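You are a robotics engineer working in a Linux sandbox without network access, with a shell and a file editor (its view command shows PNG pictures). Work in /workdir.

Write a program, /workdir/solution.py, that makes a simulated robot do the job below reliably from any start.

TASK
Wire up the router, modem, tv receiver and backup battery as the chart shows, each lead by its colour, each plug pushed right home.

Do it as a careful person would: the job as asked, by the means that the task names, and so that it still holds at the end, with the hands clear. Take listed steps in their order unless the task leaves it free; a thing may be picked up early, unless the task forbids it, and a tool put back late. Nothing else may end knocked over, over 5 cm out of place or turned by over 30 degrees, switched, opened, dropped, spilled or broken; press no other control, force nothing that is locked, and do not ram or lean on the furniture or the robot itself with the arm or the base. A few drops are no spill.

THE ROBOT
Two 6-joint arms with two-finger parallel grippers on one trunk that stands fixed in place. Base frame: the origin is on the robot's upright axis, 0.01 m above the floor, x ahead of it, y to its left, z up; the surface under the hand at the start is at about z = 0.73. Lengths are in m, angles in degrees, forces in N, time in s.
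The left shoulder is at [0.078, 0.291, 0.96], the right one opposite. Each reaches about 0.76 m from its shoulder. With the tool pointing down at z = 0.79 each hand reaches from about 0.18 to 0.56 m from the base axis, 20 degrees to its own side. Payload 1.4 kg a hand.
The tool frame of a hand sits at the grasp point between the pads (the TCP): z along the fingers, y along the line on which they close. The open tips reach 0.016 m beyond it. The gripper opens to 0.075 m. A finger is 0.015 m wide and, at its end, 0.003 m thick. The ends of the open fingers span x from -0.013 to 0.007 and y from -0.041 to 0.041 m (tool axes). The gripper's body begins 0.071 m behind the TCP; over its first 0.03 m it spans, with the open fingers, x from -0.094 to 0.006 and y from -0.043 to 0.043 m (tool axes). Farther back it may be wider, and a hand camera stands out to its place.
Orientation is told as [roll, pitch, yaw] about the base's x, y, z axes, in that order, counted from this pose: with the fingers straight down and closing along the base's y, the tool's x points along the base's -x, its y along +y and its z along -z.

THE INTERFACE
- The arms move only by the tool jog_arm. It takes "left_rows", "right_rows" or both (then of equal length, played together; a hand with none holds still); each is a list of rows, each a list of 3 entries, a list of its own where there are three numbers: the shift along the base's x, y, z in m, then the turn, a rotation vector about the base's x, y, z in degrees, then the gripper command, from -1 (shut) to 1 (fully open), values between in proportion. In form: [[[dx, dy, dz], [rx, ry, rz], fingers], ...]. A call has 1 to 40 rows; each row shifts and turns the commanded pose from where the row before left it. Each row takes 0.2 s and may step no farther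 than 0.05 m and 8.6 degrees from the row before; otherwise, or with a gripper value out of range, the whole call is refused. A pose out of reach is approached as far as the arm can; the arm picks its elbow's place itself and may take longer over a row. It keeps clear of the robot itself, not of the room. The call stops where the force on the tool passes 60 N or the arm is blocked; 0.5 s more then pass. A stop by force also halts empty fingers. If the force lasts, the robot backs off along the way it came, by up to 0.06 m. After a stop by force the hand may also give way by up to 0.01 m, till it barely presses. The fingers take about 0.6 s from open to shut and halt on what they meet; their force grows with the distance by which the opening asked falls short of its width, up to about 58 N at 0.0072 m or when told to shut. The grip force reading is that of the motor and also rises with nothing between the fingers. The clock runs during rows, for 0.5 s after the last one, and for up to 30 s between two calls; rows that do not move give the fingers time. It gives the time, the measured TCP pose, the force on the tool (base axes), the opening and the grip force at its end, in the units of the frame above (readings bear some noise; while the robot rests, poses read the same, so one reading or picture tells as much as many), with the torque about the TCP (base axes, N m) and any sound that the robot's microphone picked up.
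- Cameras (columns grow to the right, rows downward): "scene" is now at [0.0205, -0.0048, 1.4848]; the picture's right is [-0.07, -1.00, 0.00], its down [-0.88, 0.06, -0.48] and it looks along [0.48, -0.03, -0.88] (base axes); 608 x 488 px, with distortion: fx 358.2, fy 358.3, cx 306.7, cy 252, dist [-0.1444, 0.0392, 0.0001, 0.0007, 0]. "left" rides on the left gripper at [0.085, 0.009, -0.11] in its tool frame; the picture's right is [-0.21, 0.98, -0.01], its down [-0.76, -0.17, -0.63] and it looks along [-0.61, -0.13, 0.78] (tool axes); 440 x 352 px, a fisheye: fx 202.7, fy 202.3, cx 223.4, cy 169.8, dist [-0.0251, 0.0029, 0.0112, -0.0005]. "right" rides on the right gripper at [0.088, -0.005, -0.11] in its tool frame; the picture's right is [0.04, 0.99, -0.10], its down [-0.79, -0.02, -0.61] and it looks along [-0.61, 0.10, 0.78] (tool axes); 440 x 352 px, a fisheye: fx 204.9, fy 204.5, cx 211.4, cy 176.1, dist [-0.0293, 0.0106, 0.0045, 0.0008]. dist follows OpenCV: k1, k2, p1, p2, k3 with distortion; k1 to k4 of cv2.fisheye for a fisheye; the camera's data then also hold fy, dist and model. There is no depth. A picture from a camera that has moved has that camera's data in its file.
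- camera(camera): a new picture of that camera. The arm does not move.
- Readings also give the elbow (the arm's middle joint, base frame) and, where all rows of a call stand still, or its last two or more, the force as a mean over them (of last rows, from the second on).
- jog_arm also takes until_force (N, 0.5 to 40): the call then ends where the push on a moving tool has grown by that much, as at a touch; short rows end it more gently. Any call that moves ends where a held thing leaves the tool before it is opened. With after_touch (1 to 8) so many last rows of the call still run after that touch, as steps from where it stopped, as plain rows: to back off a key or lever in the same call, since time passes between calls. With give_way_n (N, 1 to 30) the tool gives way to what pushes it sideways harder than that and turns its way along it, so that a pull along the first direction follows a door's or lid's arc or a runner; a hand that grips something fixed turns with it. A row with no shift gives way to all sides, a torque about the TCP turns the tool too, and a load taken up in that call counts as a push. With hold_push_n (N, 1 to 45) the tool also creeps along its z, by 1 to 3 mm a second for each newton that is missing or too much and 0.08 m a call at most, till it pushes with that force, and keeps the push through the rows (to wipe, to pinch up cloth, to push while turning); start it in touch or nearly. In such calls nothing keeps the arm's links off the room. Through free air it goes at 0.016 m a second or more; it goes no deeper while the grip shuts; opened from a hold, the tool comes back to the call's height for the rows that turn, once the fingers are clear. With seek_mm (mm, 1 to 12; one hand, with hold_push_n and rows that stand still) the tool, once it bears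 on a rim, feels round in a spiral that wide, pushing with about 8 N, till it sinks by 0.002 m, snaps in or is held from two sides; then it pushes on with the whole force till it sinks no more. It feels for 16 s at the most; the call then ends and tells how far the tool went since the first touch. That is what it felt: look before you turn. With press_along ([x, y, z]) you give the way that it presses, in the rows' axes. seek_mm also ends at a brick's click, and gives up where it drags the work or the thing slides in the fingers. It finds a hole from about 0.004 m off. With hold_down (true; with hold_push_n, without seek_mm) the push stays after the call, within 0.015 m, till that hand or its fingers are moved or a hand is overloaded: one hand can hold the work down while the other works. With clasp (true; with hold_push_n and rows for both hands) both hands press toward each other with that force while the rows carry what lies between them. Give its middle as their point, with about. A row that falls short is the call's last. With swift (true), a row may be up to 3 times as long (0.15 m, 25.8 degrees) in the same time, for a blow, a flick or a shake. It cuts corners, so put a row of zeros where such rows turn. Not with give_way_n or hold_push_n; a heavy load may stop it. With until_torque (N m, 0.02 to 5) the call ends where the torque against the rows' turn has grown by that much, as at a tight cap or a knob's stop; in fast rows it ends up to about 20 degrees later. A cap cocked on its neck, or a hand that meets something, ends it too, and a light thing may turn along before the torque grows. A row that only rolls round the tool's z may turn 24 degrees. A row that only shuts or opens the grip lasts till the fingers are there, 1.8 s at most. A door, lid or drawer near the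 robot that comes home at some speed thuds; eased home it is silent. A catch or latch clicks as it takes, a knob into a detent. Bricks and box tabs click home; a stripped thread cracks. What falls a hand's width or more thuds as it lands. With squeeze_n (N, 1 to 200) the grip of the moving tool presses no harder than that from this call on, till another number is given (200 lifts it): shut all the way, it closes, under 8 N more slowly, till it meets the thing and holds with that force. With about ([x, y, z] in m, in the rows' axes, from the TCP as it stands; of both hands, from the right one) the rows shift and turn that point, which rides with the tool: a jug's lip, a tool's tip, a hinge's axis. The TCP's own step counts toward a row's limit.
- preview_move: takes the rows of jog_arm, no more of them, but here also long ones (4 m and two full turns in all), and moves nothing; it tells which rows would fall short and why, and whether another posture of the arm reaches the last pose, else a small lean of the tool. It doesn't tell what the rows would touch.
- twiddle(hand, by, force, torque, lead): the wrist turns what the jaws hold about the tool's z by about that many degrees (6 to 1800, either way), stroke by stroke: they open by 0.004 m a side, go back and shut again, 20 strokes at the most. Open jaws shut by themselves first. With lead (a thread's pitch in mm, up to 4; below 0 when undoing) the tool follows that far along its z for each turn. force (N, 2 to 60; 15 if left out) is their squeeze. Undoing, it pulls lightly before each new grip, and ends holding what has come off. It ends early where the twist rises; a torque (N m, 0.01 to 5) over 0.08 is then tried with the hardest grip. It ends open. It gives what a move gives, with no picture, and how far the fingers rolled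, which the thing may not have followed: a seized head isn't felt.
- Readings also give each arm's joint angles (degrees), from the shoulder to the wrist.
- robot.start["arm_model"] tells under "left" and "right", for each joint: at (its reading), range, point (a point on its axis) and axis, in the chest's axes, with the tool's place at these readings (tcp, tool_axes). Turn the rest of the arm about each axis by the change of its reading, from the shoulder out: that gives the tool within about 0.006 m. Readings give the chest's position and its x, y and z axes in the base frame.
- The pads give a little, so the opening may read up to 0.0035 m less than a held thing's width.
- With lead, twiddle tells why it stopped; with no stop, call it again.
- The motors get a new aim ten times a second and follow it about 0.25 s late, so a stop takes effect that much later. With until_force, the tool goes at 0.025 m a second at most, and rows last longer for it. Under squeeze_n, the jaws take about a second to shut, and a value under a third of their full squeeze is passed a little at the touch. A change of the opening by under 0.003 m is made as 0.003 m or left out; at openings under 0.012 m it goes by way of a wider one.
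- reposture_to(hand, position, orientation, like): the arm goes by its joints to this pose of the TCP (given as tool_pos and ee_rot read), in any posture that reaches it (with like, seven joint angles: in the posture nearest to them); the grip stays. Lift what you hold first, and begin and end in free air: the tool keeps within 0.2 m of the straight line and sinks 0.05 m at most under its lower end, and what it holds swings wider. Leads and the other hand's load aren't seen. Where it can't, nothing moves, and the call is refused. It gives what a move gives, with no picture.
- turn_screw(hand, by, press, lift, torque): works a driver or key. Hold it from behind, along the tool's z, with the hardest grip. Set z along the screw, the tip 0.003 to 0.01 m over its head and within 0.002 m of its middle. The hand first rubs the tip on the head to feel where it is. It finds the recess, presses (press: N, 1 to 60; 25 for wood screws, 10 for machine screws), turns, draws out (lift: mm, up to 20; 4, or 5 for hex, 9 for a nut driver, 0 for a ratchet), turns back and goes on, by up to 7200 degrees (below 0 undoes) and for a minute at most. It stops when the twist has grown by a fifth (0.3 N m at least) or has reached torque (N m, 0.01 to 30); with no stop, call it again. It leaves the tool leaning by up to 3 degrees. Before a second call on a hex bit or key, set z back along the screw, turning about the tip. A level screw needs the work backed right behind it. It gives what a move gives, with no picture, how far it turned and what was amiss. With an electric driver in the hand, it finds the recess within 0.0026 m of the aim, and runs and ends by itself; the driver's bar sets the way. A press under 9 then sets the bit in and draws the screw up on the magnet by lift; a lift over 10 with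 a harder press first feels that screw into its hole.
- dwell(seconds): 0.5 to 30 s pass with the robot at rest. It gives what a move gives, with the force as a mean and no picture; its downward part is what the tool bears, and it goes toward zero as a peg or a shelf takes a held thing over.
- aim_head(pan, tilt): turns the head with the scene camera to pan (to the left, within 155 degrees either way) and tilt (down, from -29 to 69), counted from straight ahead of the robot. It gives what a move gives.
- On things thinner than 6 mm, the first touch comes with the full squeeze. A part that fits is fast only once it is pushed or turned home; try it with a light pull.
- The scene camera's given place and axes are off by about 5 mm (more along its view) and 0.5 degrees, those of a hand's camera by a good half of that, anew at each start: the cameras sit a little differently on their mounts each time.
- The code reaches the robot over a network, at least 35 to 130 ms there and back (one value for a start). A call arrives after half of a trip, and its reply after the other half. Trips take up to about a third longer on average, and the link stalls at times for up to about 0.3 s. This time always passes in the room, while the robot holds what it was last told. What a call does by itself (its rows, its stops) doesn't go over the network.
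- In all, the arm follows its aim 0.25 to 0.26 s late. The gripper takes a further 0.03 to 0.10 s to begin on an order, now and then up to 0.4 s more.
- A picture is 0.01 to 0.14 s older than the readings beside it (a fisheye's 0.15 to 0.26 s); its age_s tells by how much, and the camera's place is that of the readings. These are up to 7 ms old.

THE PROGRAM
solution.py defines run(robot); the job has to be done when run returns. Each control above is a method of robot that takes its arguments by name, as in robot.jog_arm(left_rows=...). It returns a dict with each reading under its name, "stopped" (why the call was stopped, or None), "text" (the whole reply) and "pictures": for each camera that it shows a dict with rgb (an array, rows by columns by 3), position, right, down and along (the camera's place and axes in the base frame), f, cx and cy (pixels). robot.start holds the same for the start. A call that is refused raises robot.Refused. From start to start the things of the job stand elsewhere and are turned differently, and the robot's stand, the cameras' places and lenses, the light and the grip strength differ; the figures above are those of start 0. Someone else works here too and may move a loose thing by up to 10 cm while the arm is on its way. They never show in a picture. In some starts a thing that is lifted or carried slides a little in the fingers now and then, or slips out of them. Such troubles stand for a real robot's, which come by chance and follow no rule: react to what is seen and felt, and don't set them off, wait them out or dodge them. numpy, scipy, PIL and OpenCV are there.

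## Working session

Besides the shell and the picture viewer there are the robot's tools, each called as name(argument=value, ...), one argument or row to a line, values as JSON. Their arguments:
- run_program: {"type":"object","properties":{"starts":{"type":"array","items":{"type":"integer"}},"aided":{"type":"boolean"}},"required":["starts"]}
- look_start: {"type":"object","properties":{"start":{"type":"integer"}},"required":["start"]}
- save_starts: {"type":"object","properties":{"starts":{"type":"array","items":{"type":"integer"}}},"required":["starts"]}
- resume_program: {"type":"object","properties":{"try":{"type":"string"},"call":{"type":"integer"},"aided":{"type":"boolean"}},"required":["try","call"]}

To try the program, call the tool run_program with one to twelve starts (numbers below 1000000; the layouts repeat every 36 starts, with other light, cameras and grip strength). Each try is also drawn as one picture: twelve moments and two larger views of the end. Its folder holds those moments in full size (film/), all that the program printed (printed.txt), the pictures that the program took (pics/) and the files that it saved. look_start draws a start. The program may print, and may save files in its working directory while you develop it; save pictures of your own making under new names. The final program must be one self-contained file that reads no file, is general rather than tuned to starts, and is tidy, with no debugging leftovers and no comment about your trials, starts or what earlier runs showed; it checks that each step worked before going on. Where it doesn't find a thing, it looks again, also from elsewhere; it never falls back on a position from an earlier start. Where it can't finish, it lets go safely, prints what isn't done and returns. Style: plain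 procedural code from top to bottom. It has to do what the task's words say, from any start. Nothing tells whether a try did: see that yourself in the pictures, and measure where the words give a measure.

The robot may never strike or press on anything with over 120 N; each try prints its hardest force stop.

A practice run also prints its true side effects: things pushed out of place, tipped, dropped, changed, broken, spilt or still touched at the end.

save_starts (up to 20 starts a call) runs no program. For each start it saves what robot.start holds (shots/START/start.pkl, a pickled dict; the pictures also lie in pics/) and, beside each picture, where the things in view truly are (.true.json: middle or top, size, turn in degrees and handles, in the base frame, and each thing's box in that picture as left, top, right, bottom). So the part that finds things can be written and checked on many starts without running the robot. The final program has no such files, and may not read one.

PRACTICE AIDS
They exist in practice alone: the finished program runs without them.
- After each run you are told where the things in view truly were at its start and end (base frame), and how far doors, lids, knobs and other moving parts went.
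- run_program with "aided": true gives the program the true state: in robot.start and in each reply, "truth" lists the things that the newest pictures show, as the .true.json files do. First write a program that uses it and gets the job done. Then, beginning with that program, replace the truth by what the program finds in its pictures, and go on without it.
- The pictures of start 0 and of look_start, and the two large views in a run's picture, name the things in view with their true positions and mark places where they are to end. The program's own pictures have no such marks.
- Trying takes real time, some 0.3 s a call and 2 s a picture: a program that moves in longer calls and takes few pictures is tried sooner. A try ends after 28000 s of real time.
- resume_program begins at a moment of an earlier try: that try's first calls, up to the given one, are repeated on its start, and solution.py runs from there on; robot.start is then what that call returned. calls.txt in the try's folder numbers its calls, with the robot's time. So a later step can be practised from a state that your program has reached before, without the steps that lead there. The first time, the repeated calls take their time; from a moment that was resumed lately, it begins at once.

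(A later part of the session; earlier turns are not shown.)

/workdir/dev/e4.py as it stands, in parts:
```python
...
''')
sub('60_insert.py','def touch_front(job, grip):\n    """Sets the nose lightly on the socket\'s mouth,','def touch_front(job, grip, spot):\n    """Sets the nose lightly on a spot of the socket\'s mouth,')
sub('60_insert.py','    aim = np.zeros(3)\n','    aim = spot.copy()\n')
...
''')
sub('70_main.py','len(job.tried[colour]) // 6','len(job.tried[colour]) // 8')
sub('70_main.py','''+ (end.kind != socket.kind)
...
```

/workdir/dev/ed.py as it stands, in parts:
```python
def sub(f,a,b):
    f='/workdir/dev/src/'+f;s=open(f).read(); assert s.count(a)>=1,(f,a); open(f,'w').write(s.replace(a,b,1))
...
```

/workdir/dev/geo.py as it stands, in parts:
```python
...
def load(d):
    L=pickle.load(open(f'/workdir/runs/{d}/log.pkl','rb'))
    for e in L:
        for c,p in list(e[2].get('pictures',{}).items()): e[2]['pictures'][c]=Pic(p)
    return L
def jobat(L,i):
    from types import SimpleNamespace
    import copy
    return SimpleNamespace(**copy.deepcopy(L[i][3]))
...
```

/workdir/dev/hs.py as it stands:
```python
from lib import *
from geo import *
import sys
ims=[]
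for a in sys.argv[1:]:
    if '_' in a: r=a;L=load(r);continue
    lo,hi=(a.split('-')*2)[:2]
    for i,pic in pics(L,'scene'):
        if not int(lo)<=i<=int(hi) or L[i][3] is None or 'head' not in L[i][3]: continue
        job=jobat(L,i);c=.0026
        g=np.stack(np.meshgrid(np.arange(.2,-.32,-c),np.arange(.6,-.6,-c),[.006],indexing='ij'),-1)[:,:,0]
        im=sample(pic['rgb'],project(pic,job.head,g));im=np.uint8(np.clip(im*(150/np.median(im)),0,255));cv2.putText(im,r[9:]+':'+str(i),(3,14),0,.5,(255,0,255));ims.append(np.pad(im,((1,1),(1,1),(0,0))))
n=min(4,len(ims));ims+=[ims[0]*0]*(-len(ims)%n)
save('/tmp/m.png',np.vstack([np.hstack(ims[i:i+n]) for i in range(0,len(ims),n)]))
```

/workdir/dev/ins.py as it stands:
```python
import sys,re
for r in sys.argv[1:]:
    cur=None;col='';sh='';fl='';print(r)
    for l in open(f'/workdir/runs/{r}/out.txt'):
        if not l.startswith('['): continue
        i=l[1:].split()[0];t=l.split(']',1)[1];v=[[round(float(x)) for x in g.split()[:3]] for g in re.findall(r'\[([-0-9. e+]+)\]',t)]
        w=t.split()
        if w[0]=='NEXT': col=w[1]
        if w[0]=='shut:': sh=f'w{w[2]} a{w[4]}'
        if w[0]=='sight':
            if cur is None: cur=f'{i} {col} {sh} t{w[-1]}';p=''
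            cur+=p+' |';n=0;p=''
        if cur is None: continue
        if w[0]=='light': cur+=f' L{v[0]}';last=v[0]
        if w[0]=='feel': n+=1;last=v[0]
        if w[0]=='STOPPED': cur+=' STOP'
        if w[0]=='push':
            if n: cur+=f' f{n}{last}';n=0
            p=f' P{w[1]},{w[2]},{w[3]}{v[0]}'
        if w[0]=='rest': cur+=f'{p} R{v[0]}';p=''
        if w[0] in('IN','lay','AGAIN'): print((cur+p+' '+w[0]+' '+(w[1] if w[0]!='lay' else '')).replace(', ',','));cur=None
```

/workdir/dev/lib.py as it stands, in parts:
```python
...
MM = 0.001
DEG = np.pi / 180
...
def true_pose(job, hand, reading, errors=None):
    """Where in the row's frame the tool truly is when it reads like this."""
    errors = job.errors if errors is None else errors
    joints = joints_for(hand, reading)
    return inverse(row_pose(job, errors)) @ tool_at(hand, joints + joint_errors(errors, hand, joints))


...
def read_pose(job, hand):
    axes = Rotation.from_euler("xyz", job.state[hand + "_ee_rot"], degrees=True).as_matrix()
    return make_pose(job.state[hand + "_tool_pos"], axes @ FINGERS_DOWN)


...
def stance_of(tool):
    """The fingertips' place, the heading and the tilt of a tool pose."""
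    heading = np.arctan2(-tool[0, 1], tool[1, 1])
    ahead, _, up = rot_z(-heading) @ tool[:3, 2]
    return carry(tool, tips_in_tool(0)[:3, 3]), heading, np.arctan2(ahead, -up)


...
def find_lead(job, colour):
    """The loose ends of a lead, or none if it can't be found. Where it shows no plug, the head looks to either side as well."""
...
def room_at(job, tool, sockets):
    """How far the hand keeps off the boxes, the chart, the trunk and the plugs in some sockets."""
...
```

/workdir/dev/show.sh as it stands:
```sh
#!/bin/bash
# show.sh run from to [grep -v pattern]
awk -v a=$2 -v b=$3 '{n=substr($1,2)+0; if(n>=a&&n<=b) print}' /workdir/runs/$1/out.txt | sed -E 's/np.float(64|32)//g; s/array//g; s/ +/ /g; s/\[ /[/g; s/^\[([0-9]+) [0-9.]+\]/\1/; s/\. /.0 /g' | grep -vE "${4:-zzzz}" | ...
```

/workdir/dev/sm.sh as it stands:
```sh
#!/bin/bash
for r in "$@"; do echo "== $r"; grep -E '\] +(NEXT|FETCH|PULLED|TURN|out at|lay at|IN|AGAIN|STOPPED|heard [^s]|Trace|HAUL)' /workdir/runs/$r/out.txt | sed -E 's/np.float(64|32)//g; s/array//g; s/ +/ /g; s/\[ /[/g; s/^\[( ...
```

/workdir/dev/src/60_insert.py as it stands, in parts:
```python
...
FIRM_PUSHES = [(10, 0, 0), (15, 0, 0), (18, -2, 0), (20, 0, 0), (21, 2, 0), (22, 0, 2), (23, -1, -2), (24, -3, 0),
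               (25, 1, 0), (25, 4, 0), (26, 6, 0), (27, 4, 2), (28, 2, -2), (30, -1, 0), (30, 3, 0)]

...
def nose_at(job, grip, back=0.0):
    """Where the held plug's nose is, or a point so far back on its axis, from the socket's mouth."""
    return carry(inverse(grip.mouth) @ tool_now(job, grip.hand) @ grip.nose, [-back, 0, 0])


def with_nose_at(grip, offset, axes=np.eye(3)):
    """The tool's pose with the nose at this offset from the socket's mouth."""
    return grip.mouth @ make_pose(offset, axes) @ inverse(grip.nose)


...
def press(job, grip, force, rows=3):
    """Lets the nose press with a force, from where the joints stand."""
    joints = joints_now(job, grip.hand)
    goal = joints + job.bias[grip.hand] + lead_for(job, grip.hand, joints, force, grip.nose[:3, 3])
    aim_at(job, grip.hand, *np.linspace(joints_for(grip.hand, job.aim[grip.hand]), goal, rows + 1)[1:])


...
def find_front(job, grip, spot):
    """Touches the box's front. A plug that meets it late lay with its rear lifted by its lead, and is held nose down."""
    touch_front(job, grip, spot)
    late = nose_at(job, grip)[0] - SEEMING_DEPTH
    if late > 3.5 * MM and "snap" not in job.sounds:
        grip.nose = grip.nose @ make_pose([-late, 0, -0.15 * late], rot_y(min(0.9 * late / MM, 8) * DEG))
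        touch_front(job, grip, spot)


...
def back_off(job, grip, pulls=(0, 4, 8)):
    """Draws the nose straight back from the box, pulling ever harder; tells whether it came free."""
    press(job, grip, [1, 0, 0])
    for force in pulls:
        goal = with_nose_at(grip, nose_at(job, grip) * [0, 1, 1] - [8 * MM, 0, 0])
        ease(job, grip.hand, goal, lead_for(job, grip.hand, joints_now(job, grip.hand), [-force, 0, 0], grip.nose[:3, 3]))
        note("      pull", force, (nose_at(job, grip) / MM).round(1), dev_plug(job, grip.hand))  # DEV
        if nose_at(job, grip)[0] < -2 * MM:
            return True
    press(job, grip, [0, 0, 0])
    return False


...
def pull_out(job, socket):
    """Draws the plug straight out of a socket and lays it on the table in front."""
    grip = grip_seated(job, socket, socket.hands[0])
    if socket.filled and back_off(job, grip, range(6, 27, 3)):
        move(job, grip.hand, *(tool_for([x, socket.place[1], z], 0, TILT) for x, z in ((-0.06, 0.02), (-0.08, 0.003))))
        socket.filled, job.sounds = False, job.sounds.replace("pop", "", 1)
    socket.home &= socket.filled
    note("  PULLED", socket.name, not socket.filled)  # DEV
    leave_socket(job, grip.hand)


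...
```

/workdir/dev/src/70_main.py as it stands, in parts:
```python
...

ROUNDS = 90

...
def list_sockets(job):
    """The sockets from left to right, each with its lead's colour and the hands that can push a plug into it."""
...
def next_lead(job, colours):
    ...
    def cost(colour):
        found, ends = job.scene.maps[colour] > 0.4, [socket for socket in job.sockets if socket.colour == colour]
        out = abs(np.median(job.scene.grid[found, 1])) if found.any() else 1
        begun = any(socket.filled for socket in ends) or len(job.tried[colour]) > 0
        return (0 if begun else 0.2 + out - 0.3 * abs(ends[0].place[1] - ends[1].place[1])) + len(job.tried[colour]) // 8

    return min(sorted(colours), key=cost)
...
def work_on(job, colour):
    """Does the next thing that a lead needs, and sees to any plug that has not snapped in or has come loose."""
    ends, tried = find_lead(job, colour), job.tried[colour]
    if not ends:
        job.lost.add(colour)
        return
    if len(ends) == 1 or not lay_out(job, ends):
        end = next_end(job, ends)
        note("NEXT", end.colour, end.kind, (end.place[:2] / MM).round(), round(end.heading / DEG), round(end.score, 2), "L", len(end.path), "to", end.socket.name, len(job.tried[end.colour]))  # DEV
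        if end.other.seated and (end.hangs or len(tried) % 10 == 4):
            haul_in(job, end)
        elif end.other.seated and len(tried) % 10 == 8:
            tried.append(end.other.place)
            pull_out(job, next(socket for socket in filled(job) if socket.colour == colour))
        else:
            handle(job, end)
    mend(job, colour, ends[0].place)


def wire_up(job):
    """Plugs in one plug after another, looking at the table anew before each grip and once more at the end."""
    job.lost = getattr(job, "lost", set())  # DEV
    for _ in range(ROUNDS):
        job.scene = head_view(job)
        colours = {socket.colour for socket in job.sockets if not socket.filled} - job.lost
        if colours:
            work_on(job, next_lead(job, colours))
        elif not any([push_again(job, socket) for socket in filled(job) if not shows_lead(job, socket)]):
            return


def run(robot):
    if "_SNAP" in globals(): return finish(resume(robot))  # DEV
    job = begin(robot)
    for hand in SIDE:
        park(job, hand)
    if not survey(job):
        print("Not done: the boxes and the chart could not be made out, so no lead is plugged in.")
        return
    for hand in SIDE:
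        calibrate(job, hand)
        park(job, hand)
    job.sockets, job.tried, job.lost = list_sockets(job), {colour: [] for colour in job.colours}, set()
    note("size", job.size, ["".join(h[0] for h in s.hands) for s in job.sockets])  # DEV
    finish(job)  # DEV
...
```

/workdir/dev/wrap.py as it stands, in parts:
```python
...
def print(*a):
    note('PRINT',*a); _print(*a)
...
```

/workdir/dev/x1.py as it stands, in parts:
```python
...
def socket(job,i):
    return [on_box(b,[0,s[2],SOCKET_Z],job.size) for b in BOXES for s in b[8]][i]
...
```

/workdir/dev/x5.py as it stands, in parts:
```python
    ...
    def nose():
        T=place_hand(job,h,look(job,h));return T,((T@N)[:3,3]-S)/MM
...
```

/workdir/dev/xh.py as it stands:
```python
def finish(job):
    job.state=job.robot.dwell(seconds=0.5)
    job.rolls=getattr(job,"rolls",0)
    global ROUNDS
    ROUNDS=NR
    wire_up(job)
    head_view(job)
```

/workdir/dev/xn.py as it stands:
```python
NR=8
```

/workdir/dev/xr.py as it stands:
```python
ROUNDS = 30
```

View /tmp/m.png

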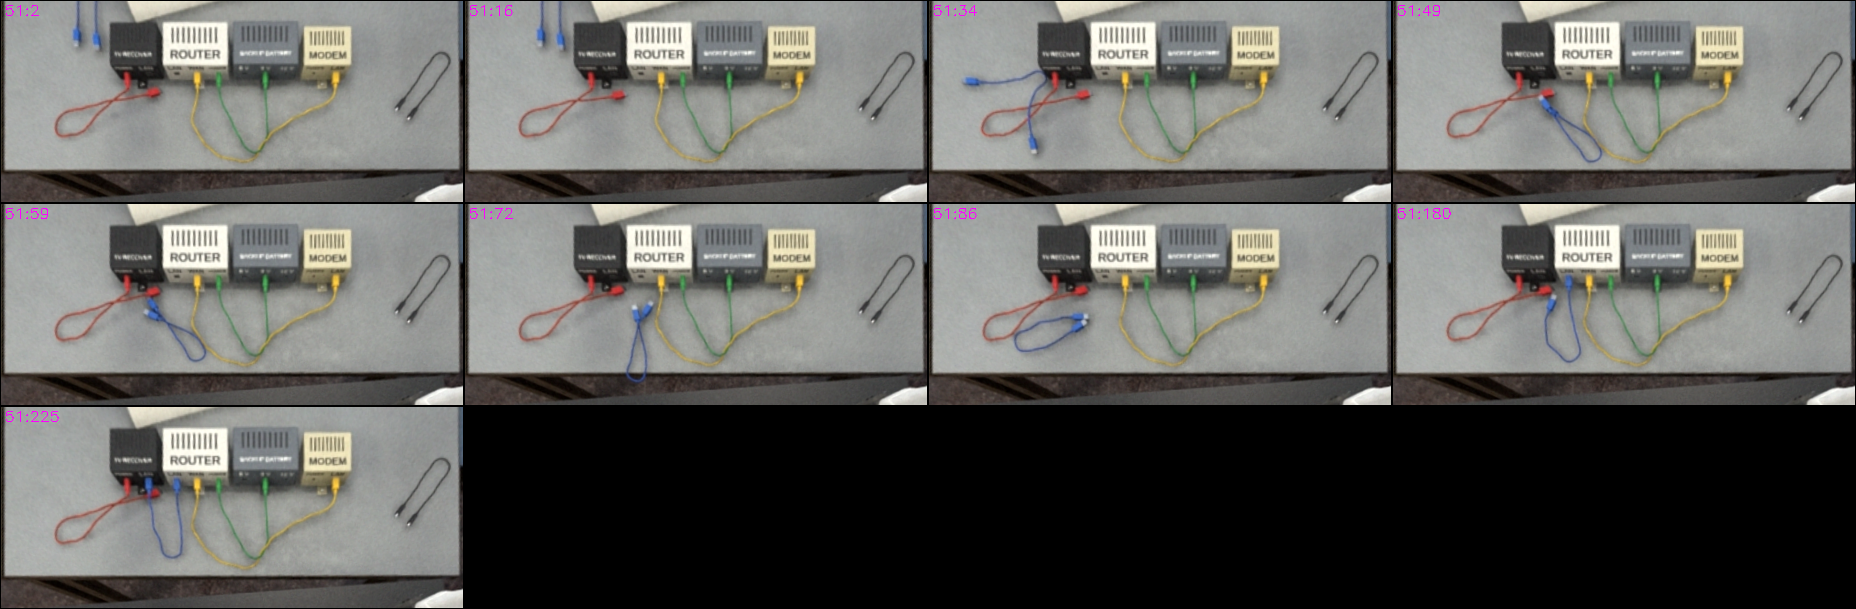

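```bash
cd /workdir/dev; export OMP_NUM_THREADS=1; python3 - <<'E'
from ed import *
M='70_main.py'
sub(M,'''        begun = any(socket.filled for socket in ends) or len(job.tried[colour]) > 0
        return (0 if begun else 0.2 + out - 0.3 * abs(ends[0].place[1] - ends[1].place[1])) + len(job.tried[colour]) // 8
''','''        return (0 if colour in job.rounds else 0.2 + out - 0.3 * ends[0].span) + job.rounds.count(colour) // ROUNDS_AT_A_TIME
''')
sub(M,"ROUNDS = 90","# How many grips are made in all, and on one lead before the others get their turn.\nROUNDS, ROUNDS_AT_A_TIME = 100, 30")
sub(M,'''    ends, tried = find_lead(job, colour), job.tried[colour]
''','''    job.rounds.append(colour)
    ends, tried = find_lead(job, colour), job.tried[colour]
''')
sub(M,'''    job.lost = getattr(job, "lost", set())  # DEV
''','''    job.lost, job.rounds = getattr(job, "lost", set()), getattr(job, "rounds", [c for c in job.tried if job.tried[c]])  # DEV
''')
sub(M,"job.sockets, job.tried, job.lost = list_sockets(job), {colour: [] for colour in job.colours}, set()","job.sockets, job.tried, job.lost, job.rounds = list_sockets(job), {colour: [] for colour in job.colours}, set(), []")
E
echo NR=7 > xn.py; python3 build.py dev xh.py xn.py 042_start51:372
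```

```text
(no output)
```

resume_program(
  try="042_start51",
  call=372,
  aided=true,
)

```text
start 51: the program ran to its end; ended at 1036 s after 144 calls; force stops 0; side effects: none; picture: runs/047_start51/film.png
truly, at the start (base frame, m): blue lead middle [0.711, 0.378, 0.739]; blue network plug middle [0.597, 0.362, 0.743], turned 91.0 degrees; blue network plug middle [0.612, 0.413, 0.743], turned 84.0 degrees; red lead middle [0.548, 0.471, 0.739]; red round plug middle [0.408, 0.406, 0.743], turned 114.0 degrees; red flat plug middle [0.392, 0.442, 0.742], turned 112.0 degrees; green lead middle [0.374, -0.029, 0.739]; green round plug middle [0.302, 0.062, 0.743], turned 18.0 degrees; green round plug middle [0.412, 0.092, 0.743], turned -9.0 degrees; black lead middle [0.444, -0.498, 0.739]; black round plug middle [0.352, -0.444, 0.743], turned 49.0 degrees; black round plug middle [0.378, -0.414, 0.743], turned 49.0 degrees; yellow lead middle [0.504, -0.324, 0.739]; yellow network plug middle [0.361, -0.248, 0.743], turned 59.0 degrees; yellow network plug middle [0.382, -0.214, 0.743], turned 59.0 degrees
truly, at the end (base frame, m): blue lead middle [0.47, 0.373, 0.739]; blue network plug middle [0.329, 0.379, 0.743], turned 82.0 degrees; blue network plug middle [0.514, 0.506, 0.743], turned -11.0 degrees; red lead middle [0.336, 0.156, 0.748]; red round plug middle [0.478, 0.281, 0.767], turned -95.0 degrees; red flat plug middle [0.457, -0.013, 0.766], turned -94.0 degrees; green lead middle [0.352, -0.015, 0.75]; green round plug middle [0.462, 0.051, 0.766], turned -93.0 degrees; green round plug middle [0.454, -0.065, 0.765], turned -94.0 degrees; black lead middle [0.444, -0.498, 0.739]; black round plug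 middle [0.352, -0.444, 0.743], turned 49.0 degrees; black round plug middle [0.378, -0.414, 0.743], turned 49.0 degrees; yellow lead middle [0.338, -0.024, 0.748]; yellow network plug middle [0.468, 0.105, 0.766], turned -95.0 degrees; yellow network plug middle [0.444, -0.242, 0.766], turned -95.0 degrees
```

```bash
cd /workdir/dev; ./sm.sh 047_start51; python3 ins.py 047_start51; grep -A3 ' pull ' /workdir/runs/047_start51/out.txt | cut -c1-150 | head -20; rm -f /tmp/m.png; python3 hs.py 047_start51 0-230
```

```text
== 047_start51

2 red flat [-36 202] -74 0.76 L 107 >BATT.5 V 7
16 red flat [-44 200] -77 0.79 L 107 >BATT.5 V 8; heard pop; OOR; PULLED RECEIVER POWER True; OOR
35 TURN red [-216 214] -109 ('left', -6, 15, 0); out [-60 140] -65 h 335 c 1.8
49 TURN red [-50 210] -56 ('left', -3, 15, 40); out [-86 63] -76 h 367 c 2.3
63 red flat [-118 196] -112 0.79 L 121 >BATT.5 V 11; BLK; IN
104 red flat [-90 154] -106 0.76 L 55 >BATT.5 V 0; IN
130 FETCH blue [102 378] -179 0.83 ('left', -3, 15, 0.0); lay [-170 350] from 186 to 190
047_start51
18 red w0.9 a0.5 t88 | STOP STOP | L[14,2,5] L[6,1,0] STOP P30,6,0[14,2,-3] R[14,0,-3] IN True
112 red w16.3 a13.3 t92 | L[6,2,1] P20,1,0[16,6,-2] R[15,0,-1] IN True
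[24 810.1]       pull 6 [ 5.2  1.5 -1.6] F[-19.1  -0.3  17.2] w11.3 T[0.476, 0.281, 0.767] 88.0 87
[25 811.9]       pull 9 [ 4.6  1.6 -1.7] F[-24.2   0.1  19.6] w11.3 T[0.476, 0.281, 0.767] 88.0 86
[26 813.8]       pull 12 [ 4.5  1.9 -1.3] F[-26.4   0.1  19.1] w11.3 T[0.476, 0.281, 0.767] 89.0 85
[27 815.4]       pull 15 [ 4.7  1.7 -1.1] F[-29.1   0.2  19.3] w11.3 T[0.476, 0.281, 0.768] 89.0 85
[28 817.0]       pull 18 [ 4.5  2.2 -0.8] F[-31.6   0.1  19.2] w11.3 T[0.475, 0.281, 0.768] 88.0 85
[29 818.6]     heard pop
[29 818.6]     STOPPED left None {'left hand out of reach, approached as far as the arm can': "row 5 (row 5: the arm would meet the robot's body; shor
[29 818.6]       pull 21 [-51.1   1.2 -24. ] F[0. 0. 0.] w11.3 T[0.426, 0.284, 0.752] 92.0 78
[30 819.9]   PULLED TV RECEIVER POWER True
[32 821.7]     STOPPED left None {'left hand out of reach, approached as far as the arm can': "row 1 (row 1: the arm would meet the robot's body; shor
[35 826.3] TURN red [-216.  214.] -109 ('left', -6, 15, 0)
```

View /tmp/m.png

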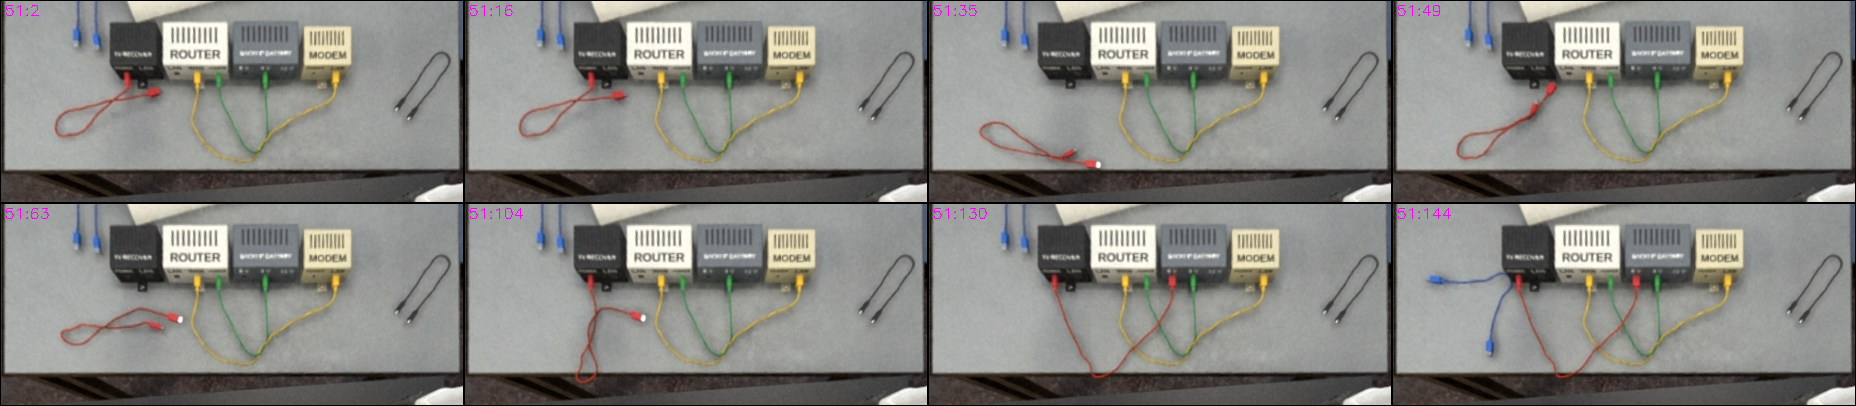

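```bash
cd /workdir/dev; export OMP_NUM_THREADS=1; python3 - <<'E'
from lib import *
from geo import *
np.set_printoptions(precision=0,suppress=True)
L=load('047_start51');job=jobat(L,18)
for i in range(22,34):
    e=L[i];job.state=e[2];job.aim=e[3]['aim'] if 'aim' in e[3] else job.aim
    s=stance_of(true_pose(job,'left',read_pose(job,'left')));a=stance_of(true_pose(job,'left',L[i+1][3]['aim']['left']))
    print(i,e[4].split('/')[-4:-1],s[0]/MM,round(s[2]/DEG),'aim',a[0]/MM,round(a[2]/DEG),e[2]['left_grip_width'],e[2]['left_ft_force'],[v for k,v in e[2].items() if 'reach' in k])
print(job.row[:3,3]/MM)
E
W=150 ./show.sh 047_start51 63 104 'laid|down:'
```

```text
22 ['pull_out', 'grip_seated', 'set_fingers'] [-24. 261.  12.] 41 aim [-23. 258.  17.] 42 0.0115 [4.3, 0.6, 0.6] []
23 ['back_off', 'press', 'aim_at'] [-24. 262.  11.] 41 aim [-19. 262.  15.] 43 0.0115 [0.2, 0.2, -0.6] []
24 ['back_off', 'ease', 'aim_at'] [-29. 264.  10.] 44 aim [-88. 261. -12.] 33 0.0113 [19.9, -1.1, -6.4] []
25 ['back_off', 'ease', 'aim_at'] [-31. 264.  10.] 43 aim [-117.  262.  -22.] 27 0.0113 [19.1, -0.7, -7.2] []
26 ['back_off', 'ease', 'aim_at'] [-32. 264.   9.] 43 aim [-142.  262.  -30.] 22 0.0113 [25.7, -2.2, -7.4] []
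27 ['back_off', 'ease', 'aim_at'] [-33. 264.   9.] 43 aim [-168.  261.  -36.] 17 0.0113 [28.0, -1.9, -7.3] []
28 ['back_off', 'ease', 'aim_at'] [-34. 264.   8.] 43 aim [-193.  261.  -40.] 12 0.0113 [30.8, -2.9, -8.9] []
29 ['back_off', 'ease', 'aim_at'] [-85. 263.  -5.] 33 aim [-85. 263.  -5.] 33 0.0113 [7.1, -1.6, 8.8] ["row 5 (row 5: the arm would meet the robot's body; short by 0.005 m and 1.0 degrees)"]
30 ['pull_out', 'move', 'aim_at'] [-111.  262.   -4.] 26 aim [-80. 262.   3.] 33 0.0113 [4.6, -1.2, 17.8] []
31 ['pull_out', 'leave_socket', 'set_fingers'] [-111.  254.   -4.] 26 aim [-80. 262.   3.] 33 0.03 [2.7, -2.5, 18.7] []
32 ['leave_socket', 'move', 'aim_at'] [-112.  254.   -3.] 26 aim [-112.  254.   -3.] 26 0.0302 [7.7, -2.6, 10.0] ["row 1 (row 1: the arm would meet the robot's body; short by 0.012 m and 2.0 degrees)"]
33 ['head_view', 'park', 'aim_at'] [-424.  547.  164.] -1 aim [-330.  549.  191.] 18 0.0304 [-0.5, -9.5, -2.4] []
[486.  19. 738.]
63 NEXT red flat [-118.0 196.] -112 0.79 L 121 to BACKUP BATTERY 5 V 11
63 grip ('left', 'FINAL 12')
65 see round [-121.0 182.5] -101 score 0.78 crowd 0.0
69 shut: width 11.9 ahead 12.3 z 0.1 F[0.9 -2.4 -6.9] w11.5 T[0.368, 0.223, 0.747] 161.0 71
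72 sight [0.72 -0.12 -0.77 -0.02 0.57 -0.03] nose [-12.8 1.32 5.2 ] F[1.7 -0.2 -3.4] w11.5 T[0.443, 0.285, 0.775] -98.0 72
75 touch [4.1 1.5 -1.1]
76 light [14.3 1.7 5.3]
79 touch [3.1 0.8 -2.1]
80 light [6.3 1.1 0.3]
81 push 6 0 0 [5.9 0.8 -0.4 -0.1 0.6 -0.0 ] 6 F[8.1 -0.2 -4.8] w11.5 T[0.47, 0.281, 0.768] -96.0 79
82 push 10 0 0 [6.1 -0.2 -0.2 -0.1 0.5 -0.1] 13 F[14.0 -0.1 -5.8] w11.5 T[0.47, 0.281, 0.768] -96.0 79
83 push 13 -4 0 [9.7 2.7 1.9 0.1 -4.1 0.5] 15 F[16.4 0.9 -5.4] w11.5 T[0.474, 0.281, 0.768] -95.0 83
84 push 10 -4 0 [10.2 2.0 2.0 -0.4 -3.7 -0.0 ] 11 F[12.6 0.1 -5.2] w11.5 T[0.475, 0.281, 0.769] -96.0 82
85 push 15 -4 0 [10.0 0.4 2.0 -0.4 -3.6 -0.2] 18 F[19.9 0.3 -7.1] w11.5 T[0.475, 0.281, 0.769] -96.0 82
86 push 18 -6 0 [10.1 0.0 2.1 -0.3 -5.2 -0.1] 21 F[23.4 0.0 -7.2] w11.5 T[0.475, 0.281, 0.768] -95.0 84
87 push 20 -5 0 [10.5 0.3 1.7 -0.2 -4.8 -0.0 ] 21 F[20.7 0.1 -4.1] w11.5 T[0.475, 0.281, 0.768] -95.0 84
88 push 21 -2 0 [10.3 0.3 1.1 -0.2 -2.1 0.0 ] 22 F[16.8 0.3 2.4] w11.5 T[0.475, 0.281, 0.769] -96.0 82
89 push 22 -2 2 [10.4 0.5 0.6 0.4 -2.0 0.4] 24 F[23.1 -0.7 -4.5] w11.5 T[0.475, 0.281, 0.769] -95.0 82
90 push 23 -2 -2 [10.2 1.9 0.8 -0.2 -2.0 -0.4] 25 F[24.2 0.3 -5.5] w11.5 T[0.475, 0.281, 0.769] -96.0 82
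91 push 24 -4 0 [10.4 0.2 1.4 -0.3 -3.7 -0.0 ] 28 F[28.6 0.1 -7.5] w11.5 T[0.475, 0.281, 0.768] -95.0 84
92 push 25 -2 0 [10.7 0.2 0.9 -0.2 -2.3 -0.1] 24 F[23.2 0.2 -4.8] w11.5 T[0.476, 0.281, 0.768] -95.0 82
93 push 25 2 0 [10.4 0.1 -1.0 -0.3 1.6 0.2] 23 F[20.5 0.2 -3.3] w11.5 T[0.476, 0.281, 0.768] -96.0 82
94 push 26 8 0 [10.2 0.1 -3.9 0.3 8.3 -0.1] 24 F[18.7 0.1 -1.8] w11.5 T[0.476, 0.281, 0.768] -95.0 82
95 push 27 11 2 [9.9 0.2 -5.2 0.4 10.7 0.1] 24 F[18.5 -1.0 -2.5] w11.5 T[0.476, 0.281, 0.768] -95.0 82
96 push 28 9 -2 [10.4 1.9 -4.1 0.6 9.8 -1.3] 28 F[22.0 -0.1 -4.3] w11.5 T[0.476, 0.282, 0.768] -97.0 83
97 heard snap
97 STOPPED left stopped in row 2 (left hand): the arm was blocked (hand on something outside); the commanded pose is now the measured one {}
97 push 30 6 0 [14.2 1.6 -2.8 -0.2 6.2 -0.1] 0 F[0.0 0.0 0.] w11.5 T[0.478, 0.281, 0.767] -95.0 86
99 rest [14.4 -0.1 -2.7] F[-0.6 -0.0 1.1] w11.5 T[0.478, 0.281, 0.767] -95.0 87
99 IN True TV RECEIVER POWER red round left off [4.5 -0.1 -2.7]
104 NEXT red flat [-90.0 154.] -106 0.76 L 55 to BACKUP BATTERY 5 V 0
104 grip ('left', 'FINAL 0')
```

```bash
cd /workdir/dev; export OMP_NUM_THREADS=1; python3 - <<'E'
from ed import *
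I='60_insert.py'
sub(I,'''        goal = with_nose_at(grip, nose_at(job, grip) * [0, 1, 1] - [8 * MM, 0, 0])
''','''        nose = nose_at(job, grip)
        goal = with_nose_at(grip, [nose[0] - 4 * MM if force else -8 * MM, *nose[1:]])
''')
sub(I,'''            return True
    press(job, grip, [0, 0, 0])''','''            return True
        if force > 8 and room_at(job, true_pose(job, grip.hand, job.aim[grip.hand]), []) < 0.015:
            break
    press(job, grip, [0, 0, 0])''')
sub(I,"range(6, 27, 3)","range(5, 26, 2)")
sub(I,"((-0.06, 0.02), (-0.08, 0.003))","((-0.08, 0.04), (-0.07, 0.003))")
sub(I,"min(0.9 * late / MM, 8)","min(1.1 * late / MM, 10)")
sub(I,"(25, 1, 0), (25, 4, 0), (26, 6, 0), (27, 4, 2), (28, 2, -2), (30, -1, 0), (30, 3, 0)]","(25, 1, 0), (25, 4, 0), (26, 6, 0), (25, -7, 0), (27, 4, 2), (28, 2, -2), (28, -9, 0), (30, -1, 0), (30, 3, 0)]")
E
echo "ROUNDS = 45" > xr.py; python3 build.py dev xr.py
```

```text
(no output)
```

run_program(
  starts=[55,56,57,60,68,70],
  aided=true,
)

```text
start 55: the program ran to its end; ended at 1508 s after 832 calls; force stops 1, the hardest at 70 N; side effects: none; picture: runs/048_start55/film.png
truly, at the start (base frame, m): blue lead middle [0.334, 0.56, 0.759]; blue network plug middle [0.229, 0.58, 0.751], turned -27.0 degrees; blue network plug middle [0.243, 0.615, 0.751], turned 116.0 degrees; red lead middle [0.348, 0.522, 0.749]; red round plug middle [0.238, 0.409, 0.75], turned 128.0 degrees; red flat plug middle [0.216, 0.442, 0.749], turned 129.0 degrees; green lead middle [0.33, 0.048, 0.747]; green round plug middle [0.331, 0.165, 0.75], turned -6.0 degrees; green round plug middle [0.354, 0.147, 0.75], turned 5.0 degrees; black lead middle [0.459, -0.304, 0.747]; black round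 plug middle [0.366, -0.371, 0.75], turned 123.0 degrees; black round plug middle [0.352, -0.269, 0.75], turned 83.0 degrees; yellow lead middle [0.558, -0.153, 0.747]; yellow network plug middle [0.447, -0.132, 0.75], turned 139.0 degrees; yellow network plug middle [0.417, -0.105, 0.75], turned 139.0 degrees; wiring chart middle [0.683, 0.296, 0.87], turned -84.0 degrees
truly, at the end (base frame, m): blue lead middle [0.29, 0.286, 0.764]; blue network plug middle [0.377, 0.349, 0.772], turned 104.0 degrees; blue network plug middle [0.396, 0.278, 0.772], turned 104.0 degrees; red lead middle [0.294, 0.258, 0.762]; red round plug middle [0.363, 0.399, 0.772], turned 107.0 degrees; red flat plug middle [0.435, 0.114, 0.773], turned 100.0 degrees; green lead middle [0.331, 0.095, 0.754]; green round plug middle [0.418, 0.179, 0.772], turned -75.0 degrees; green round plug middle [0.448, 0.064, 0.772], turned -76.0 degrees; black lead middle [0.37, -0.046, 0.759]; black round plug middle [0.46, 0.015, 0.772], turned -76.0 degrees; black round plug middle [0.479, -0.056, 0.773], turned -77.0 degrees; yellow lead middle [0.369, 0.041, 0.76]; yellow network plug middle [0.494, -0.106, 0.772], turned -76.0 degrees; yellow network plug middle [0.408, 0.228, 0.772], turned 106.0 degrees; red tape gun middle [0.233, 0.983, 0.773], turned 24.0 degrees

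start 56: the program ran to its end; ended at 752 s after 402 calls; force stops 0; side effects: none; picture: runs/048_start56/film.png
truly, at the start (base frame, m): blue lead middle [0.445, 0.498, 0.733]; blue network plug middle [0.373, 0.414, 0.737], turned 128.0 degrees; blue network plug middle [0.348, 0.446, 0.737], turned 128.0 degrees; red lead middle [0.409, 0.344, 0.733]; red round plug middle [0.295, 0.237, 0.737], turned 129.0 degrees; red flat plug middle [0.27, 0.268, 0.735], turned 129.0 degrees; green lead middle [0.325, -0.059, 0.733]; green round plug middle [0.31, 0.06, 0.737], turned -13.0 degrees; green round plug middle [0.427, 0.016, 0.736], turned -38.0 degrees; black lead middle [0.59, -0.503, 0.733]; black round plug middle [0.487, -0.471, 0.737], turned 62.0 degrees; black round plug middle [0.506, -0.435, 0.737], turned 62.0 degrees; yellow lead middle [0.572, -0.288, 0.733]; yellow network plug middle [0.435, -0.347, 0.737], turned 131.0 degrees; yellow network plug middle [0.408, -0.317, 0.737], turned 131.0 degrees
truly, at the end (base frame, m): blue lead middle [0.358, 0.16, 0.747]; blue network plug middle [0.456, 0.221, 0.76], turned -82.0 degrees; blue network plug middle [0.466, 0.153, 0.76], turned -82.0 degrees; red lead middle [0.336, 0.114, 0.746]; red round plug middle [0.446, 0.275, 0.759], turned -82.0 degrees; red flat plug middle [0.487, -0.016, 0.76], turned -82.0 degrees; green lead middle [0.382, -0.023, 0.743]; green round plug middle [0.479, 0.046, 0.76], turned -82.0 degrees; green round plug middle [0.495, -0.069, 0.76], turned -82.0 degrees; black lead middle [0.405, -0.173, 0.745]; black round plug middle [0.503, -0.122, 0.76], turned -81.0 degrees; black round plug middle [0.513, -0.19, 0.76], turned -81.0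 degrees; yellow lead middle [0.393, -0.087, 0.744]; yellow network plug middle [0.523, -0.244, 0.76], turned -83.0 degrees; yellow network plug middle [0.473, 0.099, 0.76], turned -80.0 degrees; red tape gun middle [0.384, 0.869, 0.759], turned 18.0 degrees

start 57: the program ran to its end; ended at 716 s after 399 calls; force stops 0; side effects: none; picture: runs/048_start57/film.png
truly, at the start (base frame, m): blue lead middle [0.526, 0.517, 0.737]; blue network plug middle [0.405, 0.525, 0.74], turned 76.0 degrees; blue network plug middle [0.454, 0.581, 0.74], turned 88.0 degrees; red lead middle [0.493, 0.402, 0.736]; red round plug middle [0.349, 0.35, 0.74], turned 70.0 degrees; red flat plug middle [0.351, 0.377, 0.739], turned 86.0 degrees; green lead middle [0.284, 0.121, 0.737]; green round plug middle [0.349, 0.2, 0.74], turned -77.0 degrees; green round plug middle [0.392, 0.167, 0.74], turned -54.0 degrees; black lead middle [0.663, -0.327, 0.738]; black round plug middle [0.571, -0.37, 0.74], turned 124.0 degrees; black round plug middle [0.603, -0.414, 0.74], turned 144.0 degrees; yellow lead middle [0.515, -0.282, 0.736]; yellow network plug middle [0.39, -0.368, 0.74], turned 146.0 degrees; yellow network plug middle [0.345, -0.241, 0.74], turned 83.0 degrees
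truly, at the end (base frame, m): blue lead middle [0.348, 0.219, 0.748]; blue network plug middle [0.446, 0.206, 0.761], turned -85.0 degrees; blue network plug middle [0.438, 0.281, 0.761], turned -84.0 degrees; red lead middle [0.317, 0.159, 0.744]; red round plug middle [0.431, 0.332, 0.761], turned -84.0 degrees; red flat plug middle [0.461, 0.037, 0.761], turned -85.0 degrees; green lead middle [0.356, 0.032, 0.747]; green round plug middle [0.454, 0.109, 0.761], turned -84.0 degrees; green round plug middle [0.466, -0.012, 0.761], turned -84.0 degrees; black lead middle [0.377, -0.109, 0.754]; black round plug middle [0.478, -0.136, 0.761], turned 102.0 degrees; black round plug middle [0.471, -0.061, 0.761], turned -84.0 degrees; yellow lead middle [0.334, -0.026, 0.745]; yellow network plug middle [0.451, 0.157, 0.761], turned -84.0 degrees; yellow network plug middle [0.486, -0.186, 0.761], turned -85.0 degrees; red tape gun middle [0.387, 0.929, 0.763], turned 16.0 degrees

start 60: the program ran to its end; ended at 1289 s after 668 calls; force stops 0; side effects: none; picture: runs/048_start60/film.png
truly, at the start (base frame, m): blue lead middle [0.671, 0.361, 0.745]; blue network plug middle [0.625, 0.243, 0.748], turned 144.0 degrees; blue network plug middle [0.548, 0.38, 0.748], turned 99.0 degrees; red lead middle [0.479, 0.194, 0.745]; red round plug middle [0.309, 0.193, 0.748], turned 79.0 degrees; red flat plug middle [0.355, 0.203, 0.747], turned 113.0 degrees; green lead middle [0.375, -0.218, 0.745]; green round plug middle [0.33, -0.122, 0.748], turned 20.0 degrees; green round plug middle [0.354, -0.11, 0.748], turned 7.0 degrees; black lead middle [0.411, -0.537, 0.745]; black round plug middle [0.301, -0.584, 0.748], turned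 103.0 degrees; black round plug middle [0.325, -0.461, 0.748], turned 65.0 degrees; yellow lead middle [0.45, -0.377, 0.747]; yellow network plug middle [0.321, -0.336, 0.751], turned 76.0 degrees; yellow network plug middle [0.335, -0.3, 0.748], turned 74.0 degrees
truly, at the end (base frame, m): blue lead middle [0.378, 0.061, 0.757]; blue network plug middle [0.487, 0.081, 0.769], turned -101.0 degrees; blue network plug middle [0.473, 0.004, 0.768], turned -101.0 degrees; red lead middle [0.334, 0.003, 0.755]; red round plug middle [0.494, 0.129, 0.769], turned -100.0 degrees; red flat plug middle [0.44, -0.163, 0.769], turned -101.0 degrees; green lead middle [0.339, -0.143, 0.762]; green round plug middle [0.453, -0.089, 0.768], turned -100.0 degrees; green round plug middle [0.431, -0.209, 0.768], turned -101.0 degrees; black lead middle [0.315, -0.275, 0.757]; black round plug middle [0.423, -0.256, 0.768], turned -100.0 degrees; black round plug middle [0.408, -0.333, 0.768], turned -100.0 degrees; yellow lead middle [0.311, -0.203, 0.753]; yellow network plug middle [0.464, -0.043, 0.769], turned 80.0 degrees; yellow network plug middle [0.401, -0.381, 0.769], turned -102.0 degrees

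start 68: the program ran to its end; ended at 1072 s after 548 calls; force stops 0; side effects: none; picture: runs/048_start68/film.png
truly, at the start (base frame, m): blue lead middle [0.633, 0.318, 0.739]; blue network plug middle [0.544, 0.259, 0.743], turned 113.0 degrees; blue network plug middle [0.528, 0.295, 0.743], turned 113.0 degrees; red lead middle [0.485, 0.169, 0.74]; red round plug middle [0.338, 0.235, 0.742], turned 45.0 degrees; red flat plug middle [0.351, 0.172, 0.742], turned 74.0 degrees; green lead middle [0.381, -0.25, 0.74]; green round plug middle [0.341, -0.151, 0.742], turned 41.0 degrees; green round plug middle [0.284, -0.232, 0.742], turned 120.0 degrees; black lead middle [0.579, -0.641, 0.739]; black round plug middle [0.474, -0.628, 0.742], turned 63.0 degrees; black round plug middle [0.485, -0.599, 0.742], turned 71.0 degrees; yellow lead middle [0.392, -0.508, 0.739]; yellow network plug middle [0.231, -0.464, 0.743], turned 48.0 degrees; yellow network plug middle [0.267, -0.414, 0.743], turned 77.0 degrees
truly, at the end (base frame, m): blue lead middle [0.37, 0.036, 0.751]; blue network plug middle [0.478, 0.063, 0.763], turned -97.0 degrees; blue network plug middle [0.469, -0.014, 0.764], turned -97.0 degrees; red lead middle [0.332, -0.034, 0.747]; red round plug middle [0.483, 0.112, 0.763], turned -96.0 degrees; red flat plug middle [0.447, -0.182, 0.764], turned -99.0 degrees; green lead middle [0.356, -0.156, 0.749]; green round plug middle [0.442, -0.23, 0.763], turned -96.0 degrees; green round plug middle [0.456, -0.109, 0.763], turned -95.0 degrees; black lead middle [0.329, -0.308, 0.75]; black round plug middle [0.436, -0.277, 0.763], turned -96.0 degrees; black round plug middle [0.426, -0.355, 0.763],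 turned -95.0 degrees; yellow lead middle [0.311, -0.22, 0.747]; yellow network plug middle [0.463, -0.062, 0.763], turned -96.0 degrees; yellow network plug middle [0.422, -0.403, 0.763], turned -97.0 degrees

start 70: the program ran to its end; ended at 1736 s after 998 calls; force stops 0; side effects: none; picture: runs/048_start70/film.png
truly, at the start (base frame, m): blue lead middle [0.304, 0.401, 0.751]; blue network plug middle [0.191, 0.392, 0.754], turned 92.0 degrees; blue network plug middle [0.212, 0.462, 0.754], turned 66.0 degrees; red lead middle [0.373, 0.37, 0.752]; red round plug middle [0.283, 0.222, 0.754], turned 136.0 degrees; red flat plug middle [0.263, 0.285, 0.753], turned 140.0 degrees; green lead middle [0.421, 0.127, 0.752]; green round plug middle [0.338, 0.199, 0.754], turned 42.0 degrees; green round plug middle [0.369, 0.226, 0.754], turned 48.0 degrees; black lead middle [0.724, -0.366, 0.751]; black round plug middle [0.616, -0.387, 0.754], turned 107.0 degrees; black round plug middle [0.629, -0.321, 0.754], turned 81.0 degrees; yellow lead middle [0.576, -0.228, 0.751]; yellow network plug middle [0.461, -0.227, 0.754], turned 142.0 degrees; yellow network plug middle [0.43, -0.203, 0.754], turned 143.0 degrees
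truly, at the end (base frame, m): blue lead middle [0.328, 0.191, 0.765]; blue network plug middle [0.421, 0.254, 0.777], turned -75.0 degrees; blue network plug middle [0.439, 0.184, 0.777], turned -77.0 degrees; red lead middle [0.313, 0.123, 0.76]; red round plug middle [0.407, 0.305, 0.777], turned -75.0 degrees; red flat plug middle [0.479, 0.019, 0.777], turned -78.0 degrees; green lead middle [0.385, 0.0, 0.76]; green round plug middle [0.491, -0.031, 0.776], turned -76.0 degrees; green round plug middle [0.462, 0.085, 0.776], turned -75.0 degrees; black lead middle [0.379, -0.234, 0.758]; black round plug middle [0.306, -0.273, 0.632], turned 86.0 degrees; black round plug middle [0.521, -0.152, 0.777], turned -73.0 degrees; yellow lead middle [0.397, -0.054, 0.764]; yellow network plug middle [0.537, -0.201, 0.777], turned -78.0 degrees; yellow network plug middle [0.452, 0.134, 0.777], turned -74.0 degrees; red tape gun middle [0.279, 0.85, 0.777], turned -29.0 degrees
Not done: the black lead is not plugged into BACKUP BATTERY 12 V.
```

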